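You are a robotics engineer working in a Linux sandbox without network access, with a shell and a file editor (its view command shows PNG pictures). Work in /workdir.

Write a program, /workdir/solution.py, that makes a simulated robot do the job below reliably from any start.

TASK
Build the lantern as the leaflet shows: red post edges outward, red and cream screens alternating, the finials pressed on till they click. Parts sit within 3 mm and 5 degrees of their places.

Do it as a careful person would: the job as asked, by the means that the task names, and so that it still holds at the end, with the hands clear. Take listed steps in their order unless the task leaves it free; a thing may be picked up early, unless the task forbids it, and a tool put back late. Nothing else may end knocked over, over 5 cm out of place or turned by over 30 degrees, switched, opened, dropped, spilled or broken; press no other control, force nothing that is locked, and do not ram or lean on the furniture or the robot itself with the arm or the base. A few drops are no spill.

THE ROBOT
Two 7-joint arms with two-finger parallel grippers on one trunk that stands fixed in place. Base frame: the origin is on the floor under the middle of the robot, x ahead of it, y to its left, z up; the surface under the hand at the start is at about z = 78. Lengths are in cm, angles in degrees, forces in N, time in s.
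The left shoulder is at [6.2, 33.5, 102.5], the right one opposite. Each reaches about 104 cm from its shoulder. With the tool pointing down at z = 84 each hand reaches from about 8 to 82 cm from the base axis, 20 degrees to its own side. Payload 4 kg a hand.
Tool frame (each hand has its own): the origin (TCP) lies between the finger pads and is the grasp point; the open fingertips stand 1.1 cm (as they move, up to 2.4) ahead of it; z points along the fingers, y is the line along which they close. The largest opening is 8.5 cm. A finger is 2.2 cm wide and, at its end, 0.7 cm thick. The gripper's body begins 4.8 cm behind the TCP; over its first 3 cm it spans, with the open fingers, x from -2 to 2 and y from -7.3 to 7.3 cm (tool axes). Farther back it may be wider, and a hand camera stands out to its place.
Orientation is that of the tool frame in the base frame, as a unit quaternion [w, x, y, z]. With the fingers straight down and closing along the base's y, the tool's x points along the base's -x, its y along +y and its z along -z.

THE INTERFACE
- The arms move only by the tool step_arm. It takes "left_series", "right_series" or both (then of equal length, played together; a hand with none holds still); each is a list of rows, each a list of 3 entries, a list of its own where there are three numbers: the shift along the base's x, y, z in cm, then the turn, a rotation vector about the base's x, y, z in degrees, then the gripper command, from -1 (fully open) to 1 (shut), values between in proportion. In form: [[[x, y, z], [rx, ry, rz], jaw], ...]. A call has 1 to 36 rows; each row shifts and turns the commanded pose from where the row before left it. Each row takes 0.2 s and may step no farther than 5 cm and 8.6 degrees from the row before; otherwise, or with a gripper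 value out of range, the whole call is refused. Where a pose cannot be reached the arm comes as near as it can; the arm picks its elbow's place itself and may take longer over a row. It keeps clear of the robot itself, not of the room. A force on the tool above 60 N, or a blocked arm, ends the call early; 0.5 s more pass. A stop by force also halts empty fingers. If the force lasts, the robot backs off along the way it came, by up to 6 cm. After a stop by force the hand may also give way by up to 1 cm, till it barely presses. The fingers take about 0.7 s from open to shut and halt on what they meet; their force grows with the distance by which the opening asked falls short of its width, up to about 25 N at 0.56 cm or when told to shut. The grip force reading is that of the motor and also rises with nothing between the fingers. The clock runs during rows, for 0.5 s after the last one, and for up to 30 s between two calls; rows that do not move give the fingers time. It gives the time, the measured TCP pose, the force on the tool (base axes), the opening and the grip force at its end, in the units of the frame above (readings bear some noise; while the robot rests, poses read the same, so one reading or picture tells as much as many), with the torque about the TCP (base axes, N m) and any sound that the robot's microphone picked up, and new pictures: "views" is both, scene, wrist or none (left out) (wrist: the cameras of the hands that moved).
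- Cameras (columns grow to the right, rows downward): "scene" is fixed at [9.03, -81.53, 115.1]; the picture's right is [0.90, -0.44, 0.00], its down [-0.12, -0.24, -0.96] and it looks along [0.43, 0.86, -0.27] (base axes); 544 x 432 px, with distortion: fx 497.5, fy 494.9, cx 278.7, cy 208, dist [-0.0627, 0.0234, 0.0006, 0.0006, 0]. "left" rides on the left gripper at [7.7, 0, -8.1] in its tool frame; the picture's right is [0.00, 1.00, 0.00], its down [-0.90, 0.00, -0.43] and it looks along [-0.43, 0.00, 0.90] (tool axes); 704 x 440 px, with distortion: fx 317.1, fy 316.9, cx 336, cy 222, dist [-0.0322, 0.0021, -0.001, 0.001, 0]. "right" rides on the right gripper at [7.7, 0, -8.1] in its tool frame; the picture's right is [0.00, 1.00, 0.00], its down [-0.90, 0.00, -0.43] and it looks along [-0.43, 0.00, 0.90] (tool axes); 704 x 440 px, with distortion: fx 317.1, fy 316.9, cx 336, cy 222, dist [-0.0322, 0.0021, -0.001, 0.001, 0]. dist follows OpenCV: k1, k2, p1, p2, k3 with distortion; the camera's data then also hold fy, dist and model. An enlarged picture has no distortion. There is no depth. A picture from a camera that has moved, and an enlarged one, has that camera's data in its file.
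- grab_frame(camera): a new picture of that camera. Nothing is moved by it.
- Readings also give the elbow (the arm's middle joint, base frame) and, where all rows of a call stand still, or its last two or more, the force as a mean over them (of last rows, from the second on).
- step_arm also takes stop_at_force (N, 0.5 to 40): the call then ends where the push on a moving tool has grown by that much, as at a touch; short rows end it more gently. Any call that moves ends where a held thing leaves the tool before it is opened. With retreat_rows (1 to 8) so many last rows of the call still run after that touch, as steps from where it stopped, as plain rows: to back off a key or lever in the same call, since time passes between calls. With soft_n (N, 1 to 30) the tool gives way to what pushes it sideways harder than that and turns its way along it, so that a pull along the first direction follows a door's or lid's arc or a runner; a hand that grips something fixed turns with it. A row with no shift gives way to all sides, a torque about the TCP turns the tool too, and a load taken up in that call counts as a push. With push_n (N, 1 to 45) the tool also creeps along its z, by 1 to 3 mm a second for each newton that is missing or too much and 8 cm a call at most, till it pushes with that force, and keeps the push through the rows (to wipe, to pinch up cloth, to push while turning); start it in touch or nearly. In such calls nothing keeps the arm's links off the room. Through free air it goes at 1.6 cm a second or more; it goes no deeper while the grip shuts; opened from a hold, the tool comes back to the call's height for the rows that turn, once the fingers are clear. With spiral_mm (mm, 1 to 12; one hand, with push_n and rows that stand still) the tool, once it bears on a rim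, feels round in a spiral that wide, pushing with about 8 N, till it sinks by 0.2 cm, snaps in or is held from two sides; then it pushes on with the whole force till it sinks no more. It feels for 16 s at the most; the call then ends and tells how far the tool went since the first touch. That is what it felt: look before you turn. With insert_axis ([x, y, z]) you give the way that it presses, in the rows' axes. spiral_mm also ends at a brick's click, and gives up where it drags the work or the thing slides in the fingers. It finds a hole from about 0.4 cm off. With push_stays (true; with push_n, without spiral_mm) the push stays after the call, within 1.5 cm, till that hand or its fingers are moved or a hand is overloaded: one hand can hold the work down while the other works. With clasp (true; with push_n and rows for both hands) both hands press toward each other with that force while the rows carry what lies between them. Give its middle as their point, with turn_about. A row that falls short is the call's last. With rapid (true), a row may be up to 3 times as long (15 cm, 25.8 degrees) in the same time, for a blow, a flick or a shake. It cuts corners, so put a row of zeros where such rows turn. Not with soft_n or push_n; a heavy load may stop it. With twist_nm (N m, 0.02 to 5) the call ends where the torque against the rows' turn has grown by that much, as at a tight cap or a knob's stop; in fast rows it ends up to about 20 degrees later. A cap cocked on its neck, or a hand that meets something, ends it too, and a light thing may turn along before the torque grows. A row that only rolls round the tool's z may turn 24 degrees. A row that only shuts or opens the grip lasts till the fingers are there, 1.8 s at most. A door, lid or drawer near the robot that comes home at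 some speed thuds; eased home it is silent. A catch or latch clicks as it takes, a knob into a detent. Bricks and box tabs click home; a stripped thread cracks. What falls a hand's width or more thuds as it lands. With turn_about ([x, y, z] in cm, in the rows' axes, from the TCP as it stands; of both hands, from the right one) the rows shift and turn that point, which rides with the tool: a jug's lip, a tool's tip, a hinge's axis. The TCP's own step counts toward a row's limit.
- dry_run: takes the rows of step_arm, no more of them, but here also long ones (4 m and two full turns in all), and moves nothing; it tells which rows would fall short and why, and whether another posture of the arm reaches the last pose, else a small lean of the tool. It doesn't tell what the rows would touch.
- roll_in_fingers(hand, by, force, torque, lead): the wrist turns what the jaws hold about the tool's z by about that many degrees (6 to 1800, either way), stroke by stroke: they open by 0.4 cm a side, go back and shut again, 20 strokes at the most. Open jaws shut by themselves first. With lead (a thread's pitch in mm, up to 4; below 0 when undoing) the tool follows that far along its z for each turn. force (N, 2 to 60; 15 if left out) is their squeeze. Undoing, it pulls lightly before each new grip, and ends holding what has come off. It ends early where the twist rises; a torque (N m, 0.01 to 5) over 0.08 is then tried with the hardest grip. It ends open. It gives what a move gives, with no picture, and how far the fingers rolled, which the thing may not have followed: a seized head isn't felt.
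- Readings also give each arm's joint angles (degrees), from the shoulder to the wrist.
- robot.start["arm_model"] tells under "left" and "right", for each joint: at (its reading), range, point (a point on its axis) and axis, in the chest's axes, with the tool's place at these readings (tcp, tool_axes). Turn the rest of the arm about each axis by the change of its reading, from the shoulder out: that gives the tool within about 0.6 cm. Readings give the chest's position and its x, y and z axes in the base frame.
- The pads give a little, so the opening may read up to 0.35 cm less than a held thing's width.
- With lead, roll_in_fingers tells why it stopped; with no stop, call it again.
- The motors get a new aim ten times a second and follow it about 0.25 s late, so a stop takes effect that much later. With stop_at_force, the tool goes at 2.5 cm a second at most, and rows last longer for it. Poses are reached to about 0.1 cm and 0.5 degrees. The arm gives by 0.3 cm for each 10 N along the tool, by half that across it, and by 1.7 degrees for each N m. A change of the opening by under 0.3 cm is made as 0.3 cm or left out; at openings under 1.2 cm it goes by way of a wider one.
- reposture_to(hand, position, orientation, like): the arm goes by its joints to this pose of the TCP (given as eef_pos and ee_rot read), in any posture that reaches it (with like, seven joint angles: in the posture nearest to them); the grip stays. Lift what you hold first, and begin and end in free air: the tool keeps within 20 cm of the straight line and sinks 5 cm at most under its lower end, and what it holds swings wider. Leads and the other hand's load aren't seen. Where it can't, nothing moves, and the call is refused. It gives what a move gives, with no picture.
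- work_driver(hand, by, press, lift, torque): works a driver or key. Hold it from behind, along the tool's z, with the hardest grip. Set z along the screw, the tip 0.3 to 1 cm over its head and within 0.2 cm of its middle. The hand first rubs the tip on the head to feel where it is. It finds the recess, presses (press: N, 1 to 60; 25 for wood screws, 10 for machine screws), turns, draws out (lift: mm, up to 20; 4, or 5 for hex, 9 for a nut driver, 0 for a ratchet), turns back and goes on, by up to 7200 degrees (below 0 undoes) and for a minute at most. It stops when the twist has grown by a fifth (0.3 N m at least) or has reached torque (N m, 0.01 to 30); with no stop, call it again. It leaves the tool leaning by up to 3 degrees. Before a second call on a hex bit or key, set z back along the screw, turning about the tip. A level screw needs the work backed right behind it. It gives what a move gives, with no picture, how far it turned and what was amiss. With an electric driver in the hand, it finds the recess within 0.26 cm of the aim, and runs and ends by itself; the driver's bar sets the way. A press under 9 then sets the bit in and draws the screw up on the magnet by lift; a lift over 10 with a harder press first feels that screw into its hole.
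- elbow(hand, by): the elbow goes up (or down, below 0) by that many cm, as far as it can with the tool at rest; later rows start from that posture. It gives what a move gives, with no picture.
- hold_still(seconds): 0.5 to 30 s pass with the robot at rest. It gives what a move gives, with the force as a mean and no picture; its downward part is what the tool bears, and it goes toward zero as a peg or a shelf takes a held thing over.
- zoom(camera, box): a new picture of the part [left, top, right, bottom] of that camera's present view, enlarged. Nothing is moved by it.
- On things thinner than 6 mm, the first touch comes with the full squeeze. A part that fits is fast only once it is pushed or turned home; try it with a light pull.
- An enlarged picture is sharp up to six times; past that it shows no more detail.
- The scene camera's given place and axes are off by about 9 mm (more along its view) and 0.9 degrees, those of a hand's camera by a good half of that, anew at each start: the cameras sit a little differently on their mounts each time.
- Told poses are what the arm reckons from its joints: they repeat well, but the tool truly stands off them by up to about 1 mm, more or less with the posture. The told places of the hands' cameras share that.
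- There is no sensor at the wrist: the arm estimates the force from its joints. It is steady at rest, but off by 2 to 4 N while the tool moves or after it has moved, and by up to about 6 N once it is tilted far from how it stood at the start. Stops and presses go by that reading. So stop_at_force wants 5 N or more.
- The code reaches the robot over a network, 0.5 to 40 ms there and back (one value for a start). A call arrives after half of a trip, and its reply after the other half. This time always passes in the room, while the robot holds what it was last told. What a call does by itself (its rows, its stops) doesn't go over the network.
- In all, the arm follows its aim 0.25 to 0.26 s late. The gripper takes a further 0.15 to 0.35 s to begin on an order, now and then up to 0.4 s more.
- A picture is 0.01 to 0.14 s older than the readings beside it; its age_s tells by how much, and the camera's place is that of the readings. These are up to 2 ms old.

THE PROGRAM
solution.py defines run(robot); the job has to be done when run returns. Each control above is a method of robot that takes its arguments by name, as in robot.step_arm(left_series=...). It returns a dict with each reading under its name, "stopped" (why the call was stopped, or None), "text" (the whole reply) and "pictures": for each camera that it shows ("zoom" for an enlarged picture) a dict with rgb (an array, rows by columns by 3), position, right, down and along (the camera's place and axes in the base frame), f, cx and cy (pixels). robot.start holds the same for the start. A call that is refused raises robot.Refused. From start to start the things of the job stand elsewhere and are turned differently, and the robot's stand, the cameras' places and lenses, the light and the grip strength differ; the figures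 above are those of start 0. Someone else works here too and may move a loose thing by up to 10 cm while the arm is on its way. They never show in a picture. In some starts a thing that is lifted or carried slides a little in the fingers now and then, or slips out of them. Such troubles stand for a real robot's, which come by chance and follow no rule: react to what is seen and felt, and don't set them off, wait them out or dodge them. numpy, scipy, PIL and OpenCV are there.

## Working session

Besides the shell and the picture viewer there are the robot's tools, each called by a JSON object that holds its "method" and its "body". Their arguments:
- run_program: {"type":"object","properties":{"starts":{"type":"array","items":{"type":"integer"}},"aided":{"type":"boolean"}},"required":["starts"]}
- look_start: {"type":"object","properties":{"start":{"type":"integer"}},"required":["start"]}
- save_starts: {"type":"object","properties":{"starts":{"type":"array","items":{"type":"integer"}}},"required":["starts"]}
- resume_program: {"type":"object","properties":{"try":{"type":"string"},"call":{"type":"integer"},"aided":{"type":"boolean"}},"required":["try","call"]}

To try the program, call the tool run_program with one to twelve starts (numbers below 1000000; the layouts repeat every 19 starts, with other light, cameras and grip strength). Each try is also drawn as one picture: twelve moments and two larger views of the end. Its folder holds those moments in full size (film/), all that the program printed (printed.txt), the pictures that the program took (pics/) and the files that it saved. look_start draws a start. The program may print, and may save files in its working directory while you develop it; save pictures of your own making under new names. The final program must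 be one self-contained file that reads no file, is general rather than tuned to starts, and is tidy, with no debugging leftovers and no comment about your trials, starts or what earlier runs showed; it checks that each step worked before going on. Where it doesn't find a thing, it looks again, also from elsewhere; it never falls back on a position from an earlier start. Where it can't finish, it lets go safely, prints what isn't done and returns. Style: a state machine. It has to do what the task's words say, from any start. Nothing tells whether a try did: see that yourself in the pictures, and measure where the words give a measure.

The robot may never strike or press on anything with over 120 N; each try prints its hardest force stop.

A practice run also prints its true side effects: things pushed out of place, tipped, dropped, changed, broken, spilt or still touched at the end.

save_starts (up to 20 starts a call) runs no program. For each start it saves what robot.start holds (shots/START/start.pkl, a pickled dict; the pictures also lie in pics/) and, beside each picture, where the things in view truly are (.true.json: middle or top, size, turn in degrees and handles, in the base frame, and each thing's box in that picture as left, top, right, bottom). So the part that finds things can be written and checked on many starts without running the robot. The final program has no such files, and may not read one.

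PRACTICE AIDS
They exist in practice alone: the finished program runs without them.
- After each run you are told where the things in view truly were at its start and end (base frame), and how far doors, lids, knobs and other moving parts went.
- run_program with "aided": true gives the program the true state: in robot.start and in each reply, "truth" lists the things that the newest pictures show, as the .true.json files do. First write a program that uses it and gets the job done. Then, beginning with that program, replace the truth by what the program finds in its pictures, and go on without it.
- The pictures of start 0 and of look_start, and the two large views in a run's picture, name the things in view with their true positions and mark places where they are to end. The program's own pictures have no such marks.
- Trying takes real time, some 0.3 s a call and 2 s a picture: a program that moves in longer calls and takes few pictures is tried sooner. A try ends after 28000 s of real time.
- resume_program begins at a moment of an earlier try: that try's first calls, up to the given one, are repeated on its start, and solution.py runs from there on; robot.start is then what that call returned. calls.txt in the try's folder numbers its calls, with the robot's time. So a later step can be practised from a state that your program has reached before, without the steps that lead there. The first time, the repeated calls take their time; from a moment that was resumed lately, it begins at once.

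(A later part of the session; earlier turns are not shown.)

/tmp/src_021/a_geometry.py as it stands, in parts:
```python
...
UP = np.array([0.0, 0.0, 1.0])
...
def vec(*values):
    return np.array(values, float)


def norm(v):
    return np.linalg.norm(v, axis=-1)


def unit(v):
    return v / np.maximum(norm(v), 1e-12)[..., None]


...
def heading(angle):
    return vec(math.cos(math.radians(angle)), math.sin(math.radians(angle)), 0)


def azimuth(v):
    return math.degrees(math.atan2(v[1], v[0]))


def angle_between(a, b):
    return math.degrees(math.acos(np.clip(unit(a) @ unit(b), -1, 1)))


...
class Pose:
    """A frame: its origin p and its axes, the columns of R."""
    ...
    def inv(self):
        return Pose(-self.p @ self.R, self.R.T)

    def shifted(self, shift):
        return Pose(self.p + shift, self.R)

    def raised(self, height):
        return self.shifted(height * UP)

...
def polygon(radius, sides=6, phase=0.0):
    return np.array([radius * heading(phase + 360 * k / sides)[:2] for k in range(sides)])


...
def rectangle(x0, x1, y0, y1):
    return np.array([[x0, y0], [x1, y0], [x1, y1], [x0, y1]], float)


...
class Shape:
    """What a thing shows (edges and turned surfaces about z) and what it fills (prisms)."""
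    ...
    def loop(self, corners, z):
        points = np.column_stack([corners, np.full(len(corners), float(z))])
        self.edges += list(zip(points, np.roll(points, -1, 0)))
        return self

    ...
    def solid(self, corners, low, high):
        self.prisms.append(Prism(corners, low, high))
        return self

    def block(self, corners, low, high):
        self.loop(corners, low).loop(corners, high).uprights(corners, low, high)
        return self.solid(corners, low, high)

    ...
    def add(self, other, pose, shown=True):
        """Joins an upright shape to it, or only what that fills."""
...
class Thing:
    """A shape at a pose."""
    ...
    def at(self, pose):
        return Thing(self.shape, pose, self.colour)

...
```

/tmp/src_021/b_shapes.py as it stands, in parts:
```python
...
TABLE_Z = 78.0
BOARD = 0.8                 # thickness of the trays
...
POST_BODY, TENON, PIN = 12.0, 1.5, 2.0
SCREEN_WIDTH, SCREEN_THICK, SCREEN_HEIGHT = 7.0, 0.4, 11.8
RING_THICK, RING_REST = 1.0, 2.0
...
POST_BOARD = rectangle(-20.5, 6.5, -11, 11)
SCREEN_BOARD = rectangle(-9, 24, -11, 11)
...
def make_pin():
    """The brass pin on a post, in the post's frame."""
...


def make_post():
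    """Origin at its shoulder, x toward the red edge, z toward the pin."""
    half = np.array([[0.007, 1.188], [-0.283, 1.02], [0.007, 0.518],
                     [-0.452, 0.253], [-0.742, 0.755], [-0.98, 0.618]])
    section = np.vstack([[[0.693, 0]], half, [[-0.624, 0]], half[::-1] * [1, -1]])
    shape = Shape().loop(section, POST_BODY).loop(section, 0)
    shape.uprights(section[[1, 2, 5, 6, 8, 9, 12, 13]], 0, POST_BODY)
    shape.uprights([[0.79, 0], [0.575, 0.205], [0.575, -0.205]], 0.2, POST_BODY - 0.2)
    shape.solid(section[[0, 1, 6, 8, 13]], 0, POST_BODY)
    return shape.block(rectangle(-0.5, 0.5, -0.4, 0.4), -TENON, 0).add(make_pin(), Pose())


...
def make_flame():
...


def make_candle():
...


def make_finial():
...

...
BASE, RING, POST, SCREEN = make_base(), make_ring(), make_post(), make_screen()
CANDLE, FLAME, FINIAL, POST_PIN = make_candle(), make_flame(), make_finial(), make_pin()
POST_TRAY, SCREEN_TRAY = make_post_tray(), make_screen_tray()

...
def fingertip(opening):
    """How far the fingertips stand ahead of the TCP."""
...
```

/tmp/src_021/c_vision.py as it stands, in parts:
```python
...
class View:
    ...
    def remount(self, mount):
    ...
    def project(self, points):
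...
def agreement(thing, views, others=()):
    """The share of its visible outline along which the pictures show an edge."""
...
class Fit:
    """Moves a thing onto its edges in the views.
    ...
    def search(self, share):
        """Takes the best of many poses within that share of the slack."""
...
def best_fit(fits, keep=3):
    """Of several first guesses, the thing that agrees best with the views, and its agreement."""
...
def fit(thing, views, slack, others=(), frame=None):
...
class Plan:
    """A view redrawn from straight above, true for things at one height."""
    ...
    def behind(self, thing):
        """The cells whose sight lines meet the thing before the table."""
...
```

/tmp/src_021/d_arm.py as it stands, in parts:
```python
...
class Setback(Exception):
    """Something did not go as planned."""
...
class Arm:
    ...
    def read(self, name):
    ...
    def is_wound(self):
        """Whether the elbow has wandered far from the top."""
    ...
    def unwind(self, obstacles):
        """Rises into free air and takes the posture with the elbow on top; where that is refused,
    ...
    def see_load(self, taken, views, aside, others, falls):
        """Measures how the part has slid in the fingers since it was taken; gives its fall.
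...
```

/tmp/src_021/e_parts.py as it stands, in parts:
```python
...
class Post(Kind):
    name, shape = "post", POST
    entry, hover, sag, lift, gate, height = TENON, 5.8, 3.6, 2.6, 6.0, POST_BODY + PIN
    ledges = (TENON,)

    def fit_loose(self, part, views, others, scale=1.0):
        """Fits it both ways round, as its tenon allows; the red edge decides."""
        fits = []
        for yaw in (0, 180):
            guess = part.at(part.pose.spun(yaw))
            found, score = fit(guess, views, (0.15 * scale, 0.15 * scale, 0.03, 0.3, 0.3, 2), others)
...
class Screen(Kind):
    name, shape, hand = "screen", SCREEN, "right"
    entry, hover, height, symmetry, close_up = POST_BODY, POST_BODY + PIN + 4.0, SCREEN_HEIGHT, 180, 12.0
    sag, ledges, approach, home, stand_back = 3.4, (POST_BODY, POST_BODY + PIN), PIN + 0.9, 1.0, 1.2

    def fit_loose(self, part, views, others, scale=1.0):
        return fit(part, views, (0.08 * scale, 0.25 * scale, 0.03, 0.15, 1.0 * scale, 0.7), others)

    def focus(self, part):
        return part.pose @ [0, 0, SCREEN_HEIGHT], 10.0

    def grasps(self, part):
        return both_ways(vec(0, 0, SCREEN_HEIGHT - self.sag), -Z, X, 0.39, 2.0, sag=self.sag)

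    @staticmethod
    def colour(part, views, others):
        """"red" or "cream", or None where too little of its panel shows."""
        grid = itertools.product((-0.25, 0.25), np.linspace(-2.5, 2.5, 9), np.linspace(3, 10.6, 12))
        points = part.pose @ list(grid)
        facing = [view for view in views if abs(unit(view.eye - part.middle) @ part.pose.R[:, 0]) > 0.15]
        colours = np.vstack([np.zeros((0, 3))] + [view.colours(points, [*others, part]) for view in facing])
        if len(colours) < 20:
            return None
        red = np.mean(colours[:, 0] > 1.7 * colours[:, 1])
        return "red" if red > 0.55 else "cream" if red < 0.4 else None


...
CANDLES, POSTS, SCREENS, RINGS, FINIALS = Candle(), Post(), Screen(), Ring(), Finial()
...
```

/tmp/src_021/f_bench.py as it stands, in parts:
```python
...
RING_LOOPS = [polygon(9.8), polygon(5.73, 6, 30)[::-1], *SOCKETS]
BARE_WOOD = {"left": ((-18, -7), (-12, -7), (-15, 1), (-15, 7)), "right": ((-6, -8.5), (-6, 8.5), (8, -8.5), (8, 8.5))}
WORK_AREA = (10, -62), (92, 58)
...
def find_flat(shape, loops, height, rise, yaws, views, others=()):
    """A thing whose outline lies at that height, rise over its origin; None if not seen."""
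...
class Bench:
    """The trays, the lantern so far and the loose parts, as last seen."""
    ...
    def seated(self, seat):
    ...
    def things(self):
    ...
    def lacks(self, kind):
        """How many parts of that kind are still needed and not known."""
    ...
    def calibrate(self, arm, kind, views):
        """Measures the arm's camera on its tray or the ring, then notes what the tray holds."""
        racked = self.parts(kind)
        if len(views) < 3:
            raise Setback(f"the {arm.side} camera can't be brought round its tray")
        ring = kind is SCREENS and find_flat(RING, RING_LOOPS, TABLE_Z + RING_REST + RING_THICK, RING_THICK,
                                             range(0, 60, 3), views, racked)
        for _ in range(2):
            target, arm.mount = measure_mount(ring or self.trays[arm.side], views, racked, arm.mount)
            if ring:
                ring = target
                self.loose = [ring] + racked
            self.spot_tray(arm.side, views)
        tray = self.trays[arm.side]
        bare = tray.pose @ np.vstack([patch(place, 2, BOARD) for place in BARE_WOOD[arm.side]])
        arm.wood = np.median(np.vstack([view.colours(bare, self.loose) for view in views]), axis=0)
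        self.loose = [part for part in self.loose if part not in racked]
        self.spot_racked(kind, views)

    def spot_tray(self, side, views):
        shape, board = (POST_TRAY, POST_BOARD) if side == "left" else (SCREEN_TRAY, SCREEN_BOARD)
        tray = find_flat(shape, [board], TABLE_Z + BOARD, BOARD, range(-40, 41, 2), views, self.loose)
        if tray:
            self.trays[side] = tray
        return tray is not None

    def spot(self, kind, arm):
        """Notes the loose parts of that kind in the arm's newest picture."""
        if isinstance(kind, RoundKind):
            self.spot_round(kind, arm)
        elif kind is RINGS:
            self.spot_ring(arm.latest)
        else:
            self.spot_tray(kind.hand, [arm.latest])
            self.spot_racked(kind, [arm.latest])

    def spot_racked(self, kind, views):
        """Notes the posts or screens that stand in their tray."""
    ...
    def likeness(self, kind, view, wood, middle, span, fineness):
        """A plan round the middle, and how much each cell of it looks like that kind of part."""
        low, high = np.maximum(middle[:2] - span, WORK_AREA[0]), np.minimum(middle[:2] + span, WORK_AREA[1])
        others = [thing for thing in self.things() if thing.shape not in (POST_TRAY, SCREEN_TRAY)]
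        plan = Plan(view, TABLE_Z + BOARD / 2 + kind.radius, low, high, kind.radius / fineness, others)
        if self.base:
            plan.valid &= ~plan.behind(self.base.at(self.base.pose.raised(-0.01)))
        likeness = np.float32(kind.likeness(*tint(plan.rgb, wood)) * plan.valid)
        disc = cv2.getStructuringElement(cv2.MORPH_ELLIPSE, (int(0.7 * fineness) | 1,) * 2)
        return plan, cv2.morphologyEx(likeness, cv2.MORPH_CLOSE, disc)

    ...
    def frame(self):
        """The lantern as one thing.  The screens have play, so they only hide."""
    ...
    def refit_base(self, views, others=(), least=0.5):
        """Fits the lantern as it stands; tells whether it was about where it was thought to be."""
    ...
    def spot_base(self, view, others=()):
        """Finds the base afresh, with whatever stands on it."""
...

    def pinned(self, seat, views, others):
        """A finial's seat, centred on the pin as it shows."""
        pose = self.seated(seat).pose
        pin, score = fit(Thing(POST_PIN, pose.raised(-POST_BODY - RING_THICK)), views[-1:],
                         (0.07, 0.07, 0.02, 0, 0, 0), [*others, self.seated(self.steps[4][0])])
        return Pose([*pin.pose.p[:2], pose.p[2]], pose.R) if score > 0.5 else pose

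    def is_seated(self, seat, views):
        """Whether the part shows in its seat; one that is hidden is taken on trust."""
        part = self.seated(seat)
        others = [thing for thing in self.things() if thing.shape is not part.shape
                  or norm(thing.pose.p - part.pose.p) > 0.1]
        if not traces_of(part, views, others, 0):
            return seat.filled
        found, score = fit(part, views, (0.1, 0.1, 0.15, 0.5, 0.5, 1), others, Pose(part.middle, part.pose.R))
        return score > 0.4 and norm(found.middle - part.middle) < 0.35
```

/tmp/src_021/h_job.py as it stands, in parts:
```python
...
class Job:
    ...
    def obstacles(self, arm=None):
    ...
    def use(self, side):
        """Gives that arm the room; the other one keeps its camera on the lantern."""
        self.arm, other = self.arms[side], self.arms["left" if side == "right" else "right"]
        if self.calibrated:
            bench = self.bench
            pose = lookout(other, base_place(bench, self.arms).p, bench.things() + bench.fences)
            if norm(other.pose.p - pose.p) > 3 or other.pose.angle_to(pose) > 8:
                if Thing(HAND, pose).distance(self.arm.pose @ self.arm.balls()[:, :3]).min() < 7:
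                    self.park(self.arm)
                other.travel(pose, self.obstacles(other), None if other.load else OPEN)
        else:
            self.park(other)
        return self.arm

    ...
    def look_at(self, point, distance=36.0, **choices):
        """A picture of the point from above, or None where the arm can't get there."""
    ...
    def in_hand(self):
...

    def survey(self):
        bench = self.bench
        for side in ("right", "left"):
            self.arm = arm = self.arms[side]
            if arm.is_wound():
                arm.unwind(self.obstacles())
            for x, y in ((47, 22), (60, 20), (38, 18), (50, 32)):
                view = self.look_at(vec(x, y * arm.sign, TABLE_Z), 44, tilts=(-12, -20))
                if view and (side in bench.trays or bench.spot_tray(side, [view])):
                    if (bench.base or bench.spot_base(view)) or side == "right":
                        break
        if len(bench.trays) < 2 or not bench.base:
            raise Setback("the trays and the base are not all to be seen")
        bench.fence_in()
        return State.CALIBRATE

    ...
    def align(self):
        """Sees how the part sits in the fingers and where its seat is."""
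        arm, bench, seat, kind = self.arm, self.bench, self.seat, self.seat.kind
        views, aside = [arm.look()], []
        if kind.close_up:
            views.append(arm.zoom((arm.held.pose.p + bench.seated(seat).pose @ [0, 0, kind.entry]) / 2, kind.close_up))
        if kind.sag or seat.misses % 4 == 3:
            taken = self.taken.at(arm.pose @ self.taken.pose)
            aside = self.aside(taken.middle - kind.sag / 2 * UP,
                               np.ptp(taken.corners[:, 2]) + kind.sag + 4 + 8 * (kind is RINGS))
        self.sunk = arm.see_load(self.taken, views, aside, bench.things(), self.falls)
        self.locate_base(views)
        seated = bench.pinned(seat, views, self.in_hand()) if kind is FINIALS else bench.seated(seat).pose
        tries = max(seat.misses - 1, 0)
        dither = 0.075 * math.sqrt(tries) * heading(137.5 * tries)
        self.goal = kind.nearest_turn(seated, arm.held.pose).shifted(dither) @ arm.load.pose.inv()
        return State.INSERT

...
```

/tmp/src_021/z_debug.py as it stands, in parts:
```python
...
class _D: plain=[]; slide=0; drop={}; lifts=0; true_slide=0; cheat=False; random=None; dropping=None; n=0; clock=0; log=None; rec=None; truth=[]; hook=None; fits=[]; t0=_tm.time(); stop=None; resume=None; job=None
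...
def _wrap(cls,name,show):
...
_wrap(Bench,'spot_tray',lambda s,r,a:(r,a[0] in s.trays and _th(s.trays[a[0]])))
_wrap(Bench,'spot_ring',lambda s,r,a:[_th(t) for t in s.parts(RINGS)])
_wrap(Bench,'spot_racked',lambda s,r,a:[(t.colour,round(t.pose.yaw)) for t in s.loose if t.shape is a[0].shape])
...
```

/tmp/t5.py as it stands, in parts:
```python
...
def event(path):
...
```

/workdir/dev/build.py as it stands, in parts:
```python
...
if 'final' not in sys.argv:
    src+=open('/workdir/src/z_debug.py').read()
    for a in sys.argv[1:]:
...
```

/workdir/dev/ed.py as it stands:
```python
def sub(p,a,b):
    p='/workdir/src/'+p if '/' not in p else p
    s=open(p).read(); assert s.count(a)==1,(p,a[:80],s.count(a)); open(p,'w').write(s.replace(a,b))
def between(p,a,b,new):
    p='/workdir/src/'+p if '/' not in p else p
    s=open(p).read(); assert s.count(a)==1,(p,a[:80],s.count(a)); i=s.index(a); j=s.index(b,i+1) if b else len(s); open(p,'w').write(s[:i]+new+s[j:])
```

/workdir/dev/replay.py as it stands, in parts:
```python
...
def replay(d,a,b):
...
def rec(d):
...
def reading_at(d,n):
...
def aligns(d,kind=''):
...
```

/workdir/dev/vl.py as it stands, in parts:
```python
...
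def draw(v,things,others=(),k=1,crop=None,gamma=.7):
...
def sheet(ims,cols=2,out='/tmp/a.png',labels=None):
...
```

```bash
cd /workdir && cat > /tmp/v4.py <<'EOF'
import glob,re,numpy as np
for f in sorted(glob.glob('/workdir/runs/02[1-9]*/log.txt')+glob.glob('/workdir/runs/019*/log.txt')):
    out={}; fresh=False
    for l in open(f):
        if l.startswith('== TAKE'): fresh=True
        m=re.search(r"see_load \[(.*?)\] \('(\w+).*'slid', array\(\[(.*?)\]",l)
        if m and fresh: out.setdefault(m[2],[]).append(eval(m[3])[0]); fresh=False; kind=m[2]; first=True
        m=re.search(r"pinned \[(.*?)\] \[(.*?)\]",l)
        if m and first: out.setdefault('pin',[]).append(np.hypot(*map(float,m[2].split()[:2]))); first=False
    print(f.split('/')[-2],' | '.join(k[:3]+' '+' '.join('%.2f'%x for x in out.get(k,[])).replace('0.','.') for k in ('POST','FINIAL','pin')))
EOF
python3 /tmp/v4.py
```

```text
019_start11 POS .02 .04 .27 .71 .52 .38 | FIN -.00 .01 -.05 -.07 -.02 -.07 | pin .04 .03 .09 .00 .01 .01
019_start12 POS .07 .06 .04 -.06 .00 -.08 | FIN -.03 -.09 -.02 -.01 -.03 | pin .00 .01 .00 .01 .01
019_start16 POS .01 -.07 -.01 .04 -.07 -.06 | FIN -.08 -.07 -.04 -.01 .01 -.04 | pin .01 .07 .01 .05 .01 .01
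019_start17 POS .25 .20 -.06 -.01 .59 | FIN  | pin 
019_start20 POS .02 -.01 .02 -.02 .06 .05 | FIN -.08 -.00 -.05 .01 .04 -.02 | pin .00 .01 .01 .01 .01 .00
019_start21 POS .64 -.12 -.04 -.01 .84 -.05 | FIN  | pin 
019_start22 POS  | FIN  | pin 
019_start23 POS .49 .79 .44 .34 -.00 -.16 | FIN .00 -.01 -.07 .02 -.07 | pin .02 .01 .00 .06 .07
019_start24 POS .45 .09 .53 .04 -.03 -.00 | FIN -.05 -.04 -.06 .01 -.06 -.07 | pin .01 .01 .04 .00 .01 .02
019_start25 POS  | FIN  | pin 
021_start12 POS .04 -.04 -.02 -.07 -.07 -.03 | FIN -.01 -.06 -.09 -.04 -.04 -.00 | pin .07 .00 .00 .01 .01 .02
021_start17 POS .04 .02 -.01 .08 -.07 -.06 | FIN -.02 -.07 -.04 -.07 -.08 -.04 | pin .04 .11 .02 .01 .01 .01
021_start21 POS .03 -.03 .07 -.13 -.01 -.06 | FIN  | pin 
021_start22 POS .02 -.04 .15 .10 .02 -.04 | FIN .02 -.01 -.02 -.01 -.20 -.04 | pin .01 .02 .00 .00 .00 .01
021_start23 POS  | FIN  | pin 
021_start25 POS .00 .12 .03 -.01 -.02 -.04 | FIN  | pin 
021_start26 POS -.18 -.07 .08 .12 .00 .14 | FIN -.04 -.06 -.08 -.07 -.07 -.05 | pin .01 .07 .10 .01 .01 .11
021_start27 POS .05 .03 .05 .02 .01 .03 | FIN -.05 -.09 .00 -.03 -.05 -.05 | pin .01 .06 .01 .03 .02 .01
021_start28 POS -.03 -.02 .03 .05 .03 .16 | FIN -.03 -.04 -.02 .04 -.03 -.05 | pin .01 .02 .02 .01 .06 .01
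021_start29 POS -.02 .04 .10 -.01 .06 -.18 | FIN -.02 -.01 .01 .01 -.02 -.04 | pin .03 .08 .01 .01 .00 .00
```

```bash
cd /workdir && cat > /tmp/v5.py <<'EOF'
import sys; B=sys.argv[1:]; sys.argv=['x']
exec(open('/workdir/dev/replay.py').read())
os.makedirs('/tmp/evf',exist_ok=True)
for d in B:
    txt=open('/workdir/runs/%s/log.txt'%d).read(); takes=[int(m[1]) for m in re.finditer(r'== TAKE #(\d+)',txt)]; seen=set()
    for n,name in aligns(d,'finial'):
        t=max(k for k in takes if k<=n)
        if t in seen and not (d=='021_start22' and n<560): continue
        seen.add(t); calls=rec(d)[1]; pics=[]; k=n+1
        while k in calls and calls[k][0] in ('grab_frame','zoom'): pics.append(calls[k]); k+=1
        blob=[s for s in rec(d)[2] if s[0]<=n][-1][1]
        pickle.dump((d,n,name,blob,reading_at(d,n),pics),open('/tmp/evf/%s_%03d.pkl'%(d,n),'wb'))
EOF
(python3 /tmp/v5.py 021_start12 021_start17 021_start22 021_start26 & python3 /tmp/v5.py 021_start27 021_start28 021_start29; wait); ls /tmp/evf | wc -l
cat > /tmp/v6.py <<'EOF'
import sys; B=sys.argv[1:]; sys.argv=['x']
exec(open('/tmp/t5.py').read())
for path in sorted(glob.glob('/tmp/evf/*.pkl'))[int(B[0])::2]:
    job,own,aside=event(path); arm=job.arm; bench=job.bench; seat=job.seat
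    arm.see_load(job.taken,own,[],bench.things(),{0.:0.}); ok=bench.refit_base(own,job.in_hand()); bs=max(_D.fits)
    pose=bench.seated(seat).pose; y=arm.pose.R[:,1]; x=unit(np.cross(y,-UP)); R=np.column_stack([x,y,UP]); s=''
    for sl in (0.07,0.2):
        pin,score=fit(Thing(POST_PIN,pose.raised(-13)),own[-1:],(sl,sl,.02,0,0,0),[*job.in_hand(),bench.seated(bench.steps[4][0])])
        s+=' | %5.2f %5.2f s%.2f'%(*((pin.pose.p-pose.p)@R)[:2],score)
    print(path[9:-4],'tilt %3.0f base %.2f'%(angle_between(arm.pose.axis,-UP),bs),s)
EOF
(python3 /tmp/v6.py 0 & python3 /tmp/v6.py 1; wait) | sort
```

```text
53
021_start12_362 tilt  60 base 0.73  |  0.06 -0.03 s0.87 |  0.07 -0.03 s0.87
021_start12_410 tilt  60 base 0.67  | -0.00  0.06 s0.91 | -0.00  0.06 s0.90
021_start12_442 tilt  60 base 0.78  |  0.00 -0.01 s0.89 |  0.00 -0.01 s0.89
021_start12_474 tilt  60 base 0.65  |  0.01  0.01 s0.86 |  0.01  0.01 s0.85
021_start12_506 tilt  60 base 0.82  | -0.01 -0.02 s0.90 | -0.01 -0.02 s0.90
021_start12_538 tilt  60 base 0.65  |  0.02 -0.00 s0.91 |  0.02 -0.00 s0.91
021_start17_387 tilt  60 base 0.73  |  0.04  0.04 s0.85 |  0.04  0.04 s0.85
021_start17_406 tilt   0 base 0.53  | -0.11  0.02 s0.90 | -0.11  0.02 s0.90
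021_start17_438 tilt  60 base 0.81  |  0.02  0.02 s0.91 |  0.02  0.02 s0.91
021_start17_470 tilt  60 base 0.66  |  0.01 -0.05 s0.87 |  0.01 -0.05 s0.87
021_start17_502 tilt  60 base 0.77  |  0.01  0.00 s0.90 |  0.01  0.00 s0.90
021_start17_534 tilt  60 base 0.73  | -0.00 -0.00 s0.81 | -0.00 -0.00 s0.81
021_start22_389 tilt  60 base 0.78  | -0.01  0.01 s0.89 | -0.01  0.01 s0.89
021_start22_408 tilt  60 base 0.79  |  0.02 -0.02 s0.88 |  0.02 -0.02 s0.88
021_start22_427 tilt  60 base 0.62  | -0.00 -0.02 s0.88 | -0.00 -0.02 s0.88
021_start22_446 tilt  70 base 0.65  | -0.00 -0.00 s0.82 | -0.00 -0.00 s0.82
021_start22_467 tilt  25 base 0.54  |  0.00 -0.08 s0.80 |  0.00 -0.08 s0.80
021_start22_475 tilt  25 base 0.59  |  0.07  0.07 s0.79 |  0.11  0.08 s0.76
021_start22_483 tilt  25 base 0.59  |  0.07 -0.05 s0.77 |  0.09 -0.05 s0.75
021_start22_491 tilt  25 base 0.53  |  0.11  0.03 s0.81 |  0.16  0.04 s0.78
021_start22_501 tilt  25 base 0.54  |  0.13  0.16 s0.78 |  0.18  0.17 s0.74
021_start22_509 tilt  25 base 0.55  |  0.12  0.01 s0.77 |  0.19  0.01 s0.77
021_start22_517 tilt  25 base 0.65  |  0.01  0.00 s0.63 |  0.00  0.00 s0.63
021_start22_525 tilt  25 base 0.63  |  0.01 -0.01 s0.64 |  0.02 -0.01 s0.64
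021_start22_534 tilt  25 base 0.66  |  0.02  0.10 s0.66 |  0.02  0.10 s0.67
021_start22_542 tilt  25 base 0.61  | -0.01  0.04 s0.67 | -0.02  0.04 s0.67
021_start22_550 tilt  25 base 0.64  |  0.02  0.06 s0.63 |  0.03  0.06 s0.62
021_start22_558 tilt  25 base 0.63  |  0.01  0.06 s0.64 |  0.02  0.06 s0.64
021_start22_701 tilt  60 base 0.63  | -0.01 -0.01 s0.85 | -0.02 -0.01 s0.85
021_start26_425 tilt  60 base 0.77  |  0.01 -0.01 s0.85 |  0.01 -0.01 s0.85
021_start26_444 tilt   0 base 0.62  | -0.07  0.06 s0.84 | -0.07  0.06 s0.84
021_start26_463 tilt  60 base 0.53  | -0.03 -0.16 s0.92 | -0.03 -0.16 s0.92
021_start26_495 tilt  60 base 0.72  |  0.01  0.03 s0.89 |  0.01  0.03 s0.89
021_start26_527 tilt  60 base 0.67  | -0.00  0.05 s0.83 | -0.00  0.05 s0.83
021_start26_559 tilt  60 base 0.59  | -0.06 -0.12 s0.92 | -0.06 -0.12 s0.92
021_start27_382 tilt  60 base 0.80  | -0.01 -0.04 s0.90 | -0.01 -0.04 s0.90
021_start27_401 tilt   0 base 0.55  | -0.05  0.01 s0.91 | -0.06  0.01 s0.91
021_start27_433 tilt  60 base 0.70  | -0.01 -0.01 s0.93 | -0.01 -0.01 s0.92
021_start27_465 tilt  60 base 0.81  |  0.03 -0.02 s0.88 |  0.03 -0.02 s0.88
021_start27_497 tilt  60 base 0.67  | -0.02 -0.05 s0.94 | -0.02 -0.05 s0.94
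021_start27_529 tilt  60 base 0.68  |  0.01 -0.03 s0.93 |  0.01 -0.03 s0.93
021_start28_368 tilt  60 base 0.80  | -0.01  0.02 s0.89 | -0.01  0.02 s0.89
021_start28_387 tilt   0 base 0.67  | -0.02  0.00 s0.78 | -0.02  0.00 s0.77
021_start28_406 tilt  70 base 0.66  | -0.02 -0.01 s0.89 | -0.02 -0.01 s0.89
021_start28_438 tilt  60 base 0.65  | -0.02  0.01 s0.83 | -0.02  0.01 s0.83
021_start28_470 tilt  60 base 0.65  |  0.06  0.03 s0.82 |  0.06  0.03 s0.82
021_start28_489 tilt  60 base 0.67  |  0.01 -0.05 s0.90 |  0.01 -0.05 s0.90
021_start29_405 tilt   0 base 0.53  |  0.03  0.00 s0.84 |  0.03  0.00 s0.84
021_start29_426 tilt  50 base 0.66  |  0.08  0.04 s0.83 |  0.09  0.04 s0.84
021_start29_445 tilt  70 base 0.84  | -0.00 -0.00 s0.93 | -0.00 -0.00 s0.93
021_start29_477 tilt  60 base 0.67  | -0.00 -0.01 s0.90 | -0.00 -0.01 s0.90
021_start29_509 tilt  60 base 0.63  | -0.00  0.03 s0.85 | -0.00  0.03 s0.85
021_start29_541 tilt  60 base 0.70  |  0.00 -0.02 s0.93 |  0.00 -0.02 s0.93
```

```bash
cd /workdir && cat > /tmp/v7.py <<'EOF'
import sys; B=sys.argv[1:]; sys.argv=['x']
exec(open('/tmp/t5.py').read())
ims=[]
for k in B:
    job,own,aside=event('/tmp/evf/021_start%s.pkl'%k); arm=job.arm; bench=job.bench; seat=job.seat
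    arm.see_load(job.taken,own,[],bench.things(),{0.:0.}); ok=bench.refit_base(own,job.in_hand())
    pose=bench.seated(seat).pose; y=arm.pose.R[:,1]; x=unit(np.cross(y,-UP)); others=[*job.in_hand(),bench.seated(bench.steps[4][0])]
    pin,score=fit(Thing(POST_PIN,pose.raised(-13)),own[-1:],(.2,.2,.02,0,0,0),others)
    print(k,[round(agreement(pin.at(pin.pose.shifted(u*x)),own[-1:],others),2) for u in np.arange(-.5,.51,.05)])
    v=own[-1]; c=v.project(pose@[0,0,.6]).astype(int); im=draw(v,[pin,bench.seated(bench.steps[4][0])],[*others,pin],k=2); im=np.pad(im,((300,300),(300,300),(0,0)))
    ims.append(im[2*c[1]+100:2*c[1]+500,2*c[0]+100:2*c[0]+500])
sheet(ims,3)
EOF
rm -f /tmp/a.png; python3 /tmp/v7.py 22_467 22_517 22_542 22_427 17_406 28_387
```

```text
22_467 [0.62, 0.67, 0.69, 0.68, 0.58, 0.48, 0.51, 0.63, 0.75, 0.8, 0.8, 0.71, 0.67, 0.64, 0.6, 0.59, 0.56, 0.54, 0.5, 0.5, 0.48]
22_517 [0.61, 0.82, 0.85, 0.86, 0.74, 0.62, 0.57, 0.61, 0.6, 0.59, 0.63, 0.69, 0.63, 0.57, 0.56, 0.59, 0.57, 0.58, 0.53, 0.53, 0.51]
22_542 [0.7, 0.82, 0.87, 0.86, 0.7, 0.58, 0.58, 0.62, 0.62, 0.62, 0.67, 0.67, 0.63, 0.57, 0.61, 0.62, 0.61, 0.55, 0.53, 0.49, 0.5]
22_427 [0.52, 0.57, 0.59, 0.55, 0.55, 0.58, 0.57, 0.6, 0.74, 0.83, 0.88, 0.81, 0.6, 0.59, 0.55, 0.47, 0.38, 0.28, 0.29, 0.19, 0.14]
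17_406 [0.18, 0.15, 0.17, 0.18, 0.23, 0.29, 0.34, 0.37, 0.46, 0.81, 0.9, 0.87, 0.63, 0.55, 0.52, 0.51, 0.54, 0.64, 0.66, 0.64, 0.53]
28_387 [0.18, 0.2, 0.22, 0.24, 0.24, 0.27, 0.32, 0.37, 0.45, 0.69, 0.77, 0.73, 0.58, 0.53, 0.51, 0.52, 0.5, 0.53, 0.63, 0.64, 0.56]
```

View /tmp/a.png

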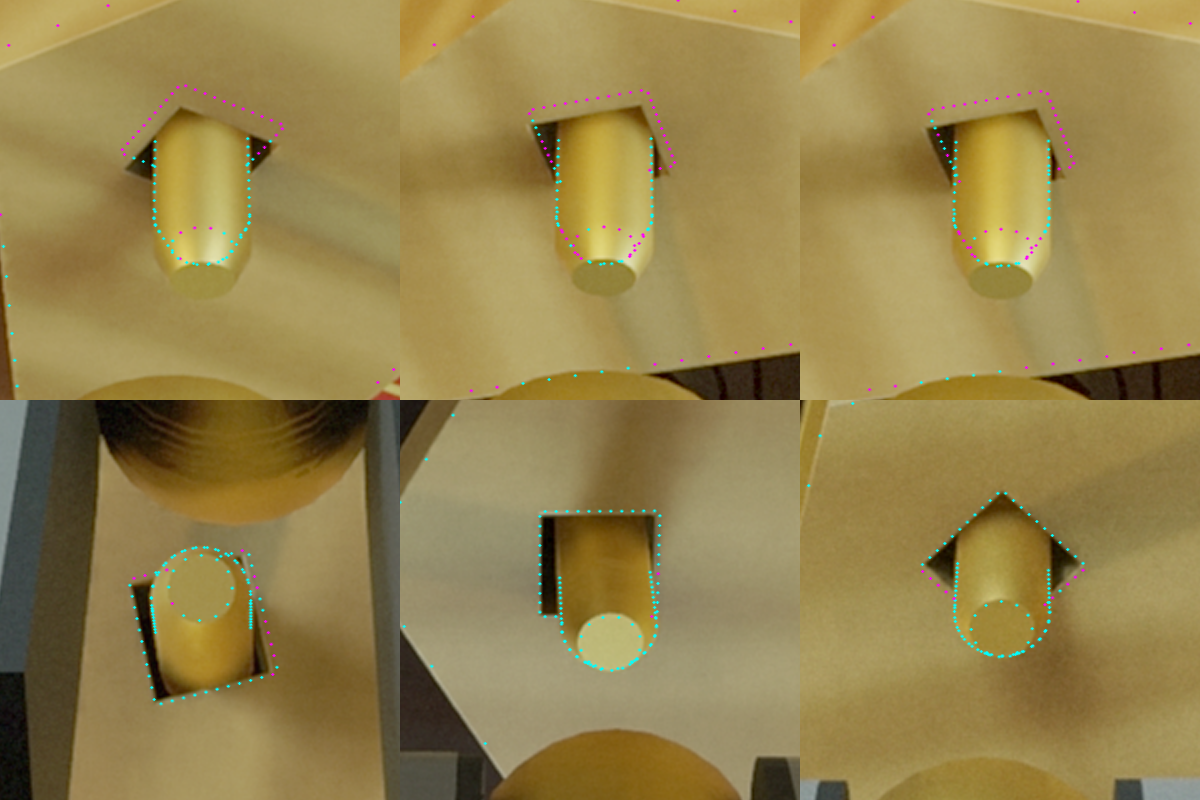

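```bash
cd /workdir && cat > /tmp/v8.py <<'EOF'
import sys; B=sys.argv[1:]; sys.argv=['x']
exec(open('/tmp/t5.py').read())
ims=[]
def pads(o):
    s=Shape(); tip=fingertip(o)
    for sign in (1,-1): s.block(rectangle(-1.1,1.1,*sorted((sign*o/2,sign*(o/2+.65)))),tip-3.8,tip)
    return s
for k in B:
    job,own,aside=event('/tmp/evf/021_start%s.pkl'%k); arm=job.arm; bench=job.bench; seat=job.seat
    arm.see_load(job.taken,own,[],bench.things(),{0.:0.})
    fr=bench.frame(); others=[*job.in_hand(),*bench.loose]
    f,s=fit(fr,own,(.15,.15,.3,.05,.05,.8),others); print(k,'free z',f.pose.p-fr.pose.p,round(s,2),arm.pose.p,arm.read('joint angles'))
    v=own[-1]; im=np.ascontiguousarray((255*(v.rgb/255)**.7).astype('uint8'))
    for a,b in pads(arm.read('opening')).edges:
        P=v.project(arm.pose@np.linspace(a,b,25))
        for p in P: cv2.circle(im,tuple(np.rint(p*16).astype(int).tolist()),12,(0,255,255),-1,cv2.LINE_AA,4)
    ims.append(im)
sheet(ims,2)
EOF
rm -f /tmp/a.png; python3 /tmp/v8.py 22_467 22_427 17_406 28_387
```

```text
22_467 free z [-0.11 -0.22  0.15] 0.59 [51.74  6.63 99.17] [31.7, 46.7, 29.8, 54.6, -35.6, 103.8, -35.0]
22_427 free z [-0.   -0.12  0.02] 0.62 [57.37  2.79 98.58] [2.3, 35.8, -3.6, 100.4, -76.9, 56.6, 128.0]
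17_406 free z [0.27 0.   0.12] 0.59 [ 47.93 -14.85  98.97] [34.6, 57.5, -55.5, 38.2, 44.7, 97.3, 111.8]
28_387 free z [0.04 0.11 0.09] 0.66 [58.04  0.43 98.99] [22.4, 48.0, -26.5, 47.4, 19.4, 88.0, -10.7]
```

View /tmp/a.png

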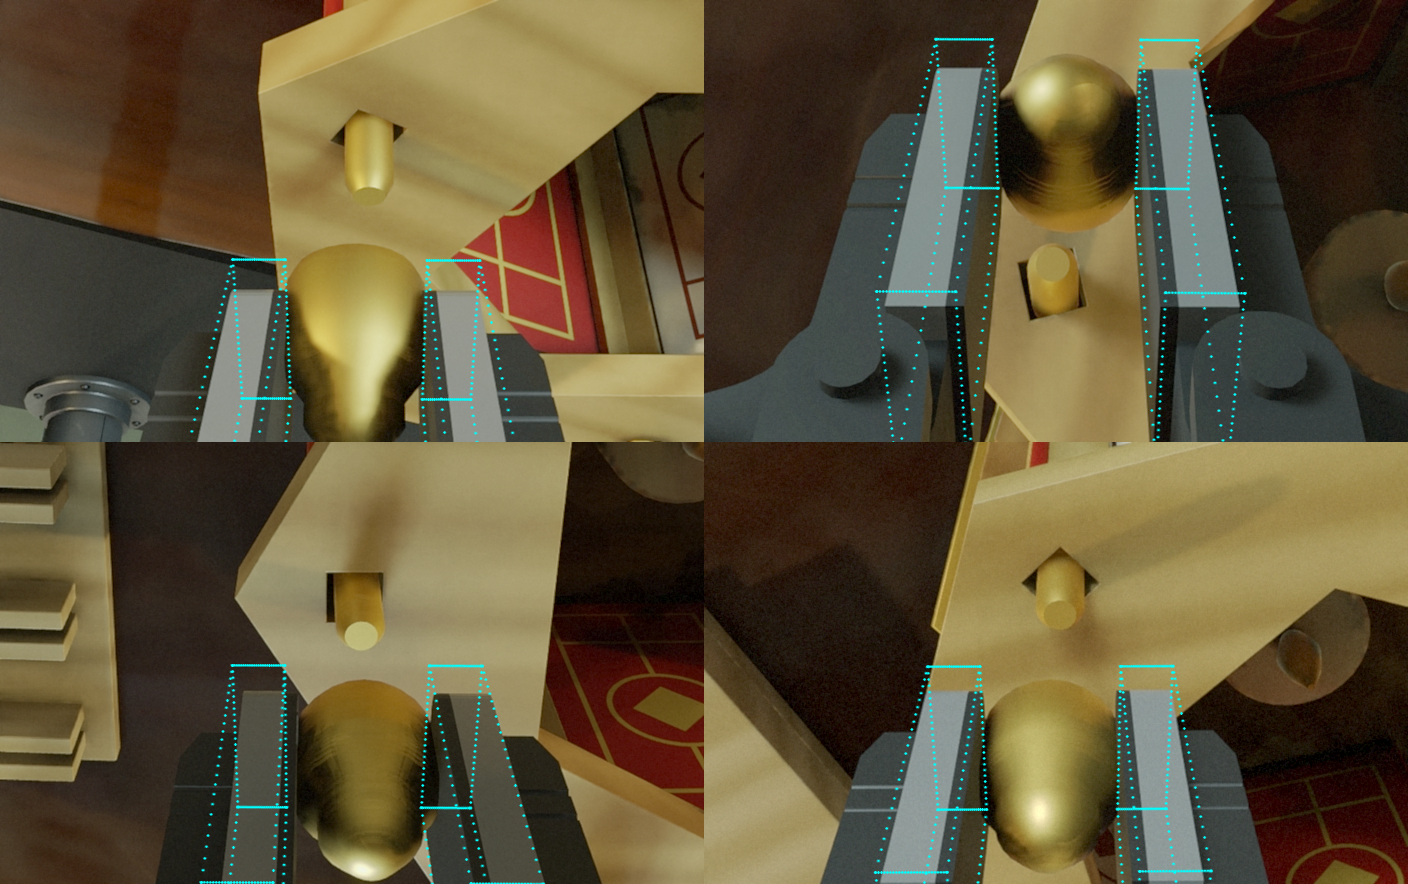

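```bash
cd /workdir && cat > /tmp/e2.py <<'EOF'
exec(open('/workdir/dev/ed.py').read())
sub('f_bench.py','''BARE_WOOD =''','''TRAYS = {"left": (POST_TRAY, POST_BOARD), "right": (SCREEN_TRAY, SCREEN_BOARD)}
TRAY_YAWS = range(-40, 41, 2)
BARE_WOOD =''')
between('f_bench.py','    def spot_tray(','    def spot(self','''    def gauge(self, arm, view):
        """Tells from the size of its tray how far off along its view the arm's camera sits."""
        def match(depth):
            view.remount(Pose(depth * arm.gaze))
            return Plan(view, TABLE_Z + BOARD, *WORK_AREA, 0.33).match([TRAYS[arm.side][1]], TRAY_YAWS)[1]

        arm.mount = Pose(max(np.arange(-2.4, 2.5, 0.8), key=match) * arm.gaze)
        view.remount(arm.mount)

    def spot_tray(self, side, views):
        shape, board = TRAYS[side]
        tray = find_flat(shape, [board], TABLE_Z + BOARD, BOARD, TRAY_YAWS, views, self.loose)
        found = tray is not None and norm(tray.pose.p - self.trays.get(side, tray).pose.p) < 12
        if found:
            self.trays[side] = tray
        return found

''')
sub('f_bench.py','''        self.loose = [part for part in self.loose if part not in racked]
        self.spot_racked(kind, views)
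''','''        self.loose = [part for part in self.loose if part not in racked]
        self.spot_racked(kind, views)
        if self.lacks(kind) > 3:
            raise Setback(f"the {arm.side} camera's pictures do not agree with its tray")
''')
between('f_bench.py','    def pinned(','    def is_seated(','''    def pinned(self, seat, views, others):
        """A finial's seat, centred on the pin as it shows: first by the ring round it, then by itself."""
        pose, ring = self.seated(seat).pose, self.seated(self.steps[-2][0])
        found, score = fit(ring, views[-1:], (0.2, 0.2, 0.01, 0, 0, 0.4), others, pose)
        if score > 0.5:
            pose, ring = Pose(found.pose @ (ring.pose.inv() @ pose.p), pose.R), found
        pin, score = fit(Thing(POST_PIN, pose.raised(-POST_BODY - RING_THICK)), views[-1:],
                         (0.07, 0.07, 0.02, 0, 0, 0), [*others, ring])
        return Pose([*pin.pose.p[:2], pose.p[2]], pose.R) if score > 0.5 else pose

''')
between('f_bench.py',"        others = [thing for thing in self.things() if thing.shape not in (POST_TRAY, SCREEN_TRAY)]\n        plan = Plan","        likeness = np.float32",'''        others = [thing for thing in self.things() if thing.shape not in (POST_TRAY, SCREEN_TRAY, BASE)]
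        plan = Plan(view, TABLE_Z + BOARD / 2 + kind.radius, low, high, kind.radius / fineness, others)
        if kind is FINIALS:
            plan.valid &= ~plan.behind(self.base)
''')
between('h_job.py','    def survey(self):','        if len(bench.trays) < 2','''    def survey(self):
        self.bench = bench = Bench()
        places = np.roll([(47, 22), (60, 20), (38, 18), (50, 32)], -self.setbacks, axis=0)
        for side in ("right", "left"):
            self.arm = arm = self.arms[side]
            if arm.is_wound():
                arm.unwind(self.obstacles())
            for x, y in places:
                view = self.look_at(vec(x, y * arm.sign, TABLE_Z), 44, tilts=(-12, -20))
                if view and side not in bench.trays:
                    bench.gauge(arm, view)
                    bench.spot_tray(side, [view])
                if view and side in bench.trays and (bench.base or bench.spot_base(view) or side == "right"):
                    break
''')
sub('h_job.py','''        bench = self.bench
        bench.loose = []
        for side, kind''','''        bench = self.bench
        for side, kind''')
sub('h_job.py',"heading(137.5 * tries)","heading(azimuth(arm.pose.R[:, 1]) + 137.5 * tries)")
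sub('e_parts.py',"TENON, 5.8, 3.6, 2.6, 6.0, POST_BODY + PIN","TENON, 6.7, 4.6, 2.6, 7.0, POST_BODY + PIN")
sub('e_parts.py',"POST_BODY, POST_BODY + PIN + 4.0, SCREEN_HEIGHT","POST_BODY, POST_BODY + PIN + 5.8, SCREEN_HEIGHT")
sub('e_parts.py',"stand_back = 3.4, (POST_BODY","stand_back = 5.3, (POST_BODY")
sub('z_debug.py',"_wrap(Bench,'spot_ring'","_wrap(Bench,'gauge',lambda s,r,a:a[0].mount.p@a[0].gaze)\n_wrap(Bench,'spot_ring'")
EOF
python3 /tmp/e2.py; grep -n "gate" src/*.py | head -20
cat > /tmp/v6.py <<'EOF'
import sys; B=sys.argv[1:]; sys.argv=['x']
exec(open('/tmp/t5.py').read())
for path in sorted(glob.glob('/tmp/evf/*.pkl'))[int(B[0])::2]:
    job,own,aside=event(path); arm=job.arm; bench=job.bench; seat=job.seat
    arm.see_load(job.taken,own,[],bench.things(),{0.:0.}); ok=bench.refit_base(own,job.in_hand()); bs=max(_D.fits)
    pose=bench.seated(seat).pose; y=arm.pose.R[:,1]; x=unit(np.cross(y,-UP)); R=np.column_stack([x,y,UP]); s=''
    pin,score=fit(Thing(POST_PIN,pose.raised(-13)),own[-1:],(.07,.07,.02,0,0,0),[*job.in_hand(),bench.seated(bench.steps[4][0])])
    s+=' | %5.2f %5.2f s%.2f'%(*((pin.pose.p-pose.p)@R)[:2],score); new=bench.pinned(seat,own,job.in_hand())
    if norm((new.p-pin.pose.p)[:2])>.02 or min(_D.fits)<.6: print(path[9:-4],'tilt %3.0f base %.2f'%(angle_between(arm.pose.axis,-UP),bs),s,((new.p-pose.p)@R)[:2],_D.fits)
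EOF
(python3 /tmp/v6.py 0 & python3 /tmp/v6.py 1; wait) | sort
```

```text
src/e_parts.py:48:    gate = 4.0              # how far back from a grasp the fingers are clear of it
src/e_parts.py:107:    entry, hover, sag, gate, height, close_up = WELL_DEPTH, 5.5, 3.1, 6.0, CANDLE_HEIGHT, 13.0
src/e_parts.py:126:    entry, hover, release, home, gate, height = PIN - RING_THICK, 2.6, 0.4, 0.6, 2.8, FINIAL_HEIGHT
src/e_parts.py:161:    entry, hover, sag, lift, gate, height = TENON, 6.7, 4.6, 2.6, 7.0, POST_BODY + PIN
src/e_parts.py:220:    entry, hover, gate, height, symmetry, close_up = PIN, 3.2, 2.5, RING_THICK, 60, None
src/g_plan.py:37:    way = [pick] + [arm.within_reach(pick.backed(back)) for back in (1.2, kind.gate, STAND_OFF)]
src/g_plan.py:53:                        for each in (low, [pose.backed(kind.gate) for pose in low])))
src/h_job.py:255:        gate = arm.within_reach(pick.backed(kind.gate))
src/h_job.py:256:        arm.move(arm.within_reach(pick.backed(STAND_OFF)), gate)
src/h_job.py:261:            arm.move(gate)
021_start22_467 tilt  25 base 0.54  |  0.00 -0.08 s0.80 [-0.38  0.  ] [0.76, 0.7]
021_start22_475 tilt  25 base 0.59  |  0.07  0.07 s0.79 [0.03 0.  ] [0.77, 0.78]
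021_start22_483 tilt  25 base 0.59  |  0.07 -0.05 s0.77 [-0.28  0.01] [0.76, 0.66]
021_start22_491 tilt  25 base 0.53  |  0.11  0.03 s0.81 [-0.22  0.08] [0.67, 0.71]
021_start22_501 tilt  25 base 0.54  |  0.13  0.16 s0.78 [-0.2   0.08] [0.77, 0.71]
021_start22_509 tilt  25 base 0.55  |  0.12  0.01 s0.77 [-0.19  0.08] [0.75, 0.71]
021_start22_517 tilt  25 base 0.65  |  0.01  0.00 s0.63 [-0.08  0.01] [0.61, 0.61]
021_start22_525 tilt  25 base 0.63  |  0.01 -0.01 s0.64 [-0.34  0.  ] [0.59, 0.84]
021_start22_534 tilt  25 base 0.66  |  0.02  0.10 s0.66 [-0.32  0.  ] [0.53, 0.84]
021_start22_542 tilt  25 base 0.61  | -0.01  0.04 s0.67 [-0.17 -0.  ] [0.6, 0.61]
021_start22_550 tilt  25 base 0.64  |  0.02  0.06 s0.63 [-0.32  0.01] [0.6, 0.84]
021_start22_558 tilt  25 base 0.63  |  0.01  0.06 s0.64 [-0.13  0.01] [0.58, 0.55]
```

```bash
cd /workdir && cat > /tmp/e3.py <<'EOF'
exec(open('/workdir/dev/ed.py').read())
between('f_bench.py','    def pinned(','    def is_seated(','''    def pinned(self, seat, views, others):
        """A finial's seat, centred on the pin as it shows: first with the hole round it, then by itself."""
        pose, others = self.seated(seat).pose, [*others, self.seated(self.steps[-2][0])]
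        post, away = pose.raised(-POST_BODY - RING_THICK), unit((pose.p - views[-1].eye) * [1, 1, 0])
        guess = best_fit([Fit(Thing(PIN_IN_HOLE, post.shifted(step * away)), views[-1:], (0.1, 0.1, 0.01, 0, 0, 0), others[:-1])
                          for step in (0, -0.2, 0.2, -0.4, 0.4)], 5)[0]
        pin, score = fit(Thing(POST_PIN, guess.pose), views[-1:], (0.05, 0.05, 0.02, 0, 0, 0), others)
        return Pose([*pin.pose.p[:2], pose.p[2]], pose.R) if score > 0.5 else pose

''')
sub('b_shapes.py','''def make_post():''','''def make_pin_in_hole():
    """What shows of a pin over the ring, and its hole there."""
    level = POST_BODY + RING_THICK
    shape = Shape().add(make_pin(), Pose()).loop(rectangle(-0.45, 0.45, -0.45, 0.45), level)
    return shape.solid(polygon(2), level - 0.5, level - 0.05)


def make_post():''')
sub('b_shapes.py',"CANDLE, FLAME, FINIAL, POST_PIN = make_candle(), make_flame(), make_finial(), make_pin()\n","CANDLE, FLAME, FINIAL = make_candle(), make_flame(), make_finial()\nPOST_PIN, PIN_IN_HOLE = make_pin(), make_pin_in_hole()\n")
EOF
python3 /tmp/e3.py; sed -i 's/>.02 or min/>.025 or min/' /tmp/v6.py; (python3 /tmp/v6.py 0 & python3 /tmp/v6.py 1; wait) | sort
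```

```text
021_start22_467 tilt  25 base 0.54  |  0.00 -0.08 s0.80 [-0.41  0.01] [0.65, 0.7]
021_start22_475 tilt  25 base 0.59  |  0.07  0.07 s0.79 [-0.3   0.01] [0.61, 0.63]
021_start22_483 tilt  25 base 0.59  |  0.07 -0.05 s0.77 [-0.33  0.01] [0.63, 0.65]
021_start22_491 tilt  25 base 0.53  |  0.11  0.03 s0.81 [0.15 0.07] [0.71, 0.8]
021_start22_501 tilt  25 base 0.54  |  0.13  0.16 s0.78 [0.17 0.07] [0.63, 0.78]
021_start22_509 tilt  25 base 0.55  |  0.12  0.01 s0.77 [0.17 0.08] [0.68, 0.8]
021_start22_517 tilt  25 base 0.65  |  0.01  0.00 s0.63 [-0.39  0.01] [0.74, 0.85]
021_start22_525 tilt  25 base 0.63  |  0.01 -0.01 s0.64 [-0.38  0.  ] [0.77, 0.83]
021_start22_534 tilt  25 base 0.66  |  0.02  0.10 s0.66 [-0.38  0.01] [0.71, 0.83]
021_start22_542 tilt  25 base 0.61  | -0.01  0.04 s0.67 [-0.41 -0.01] [0.78, 0.87]
021_start22_550 tilt  25 base 0.64  |  0.02  0.06 s0.63 [-0.36  0.01] [0.76, 0.84]
021_start22_558 tilt  25 base 0.63  |  0.01  0.06 s0.64 [-0.38  0.01] [0.73, 0.82]
```

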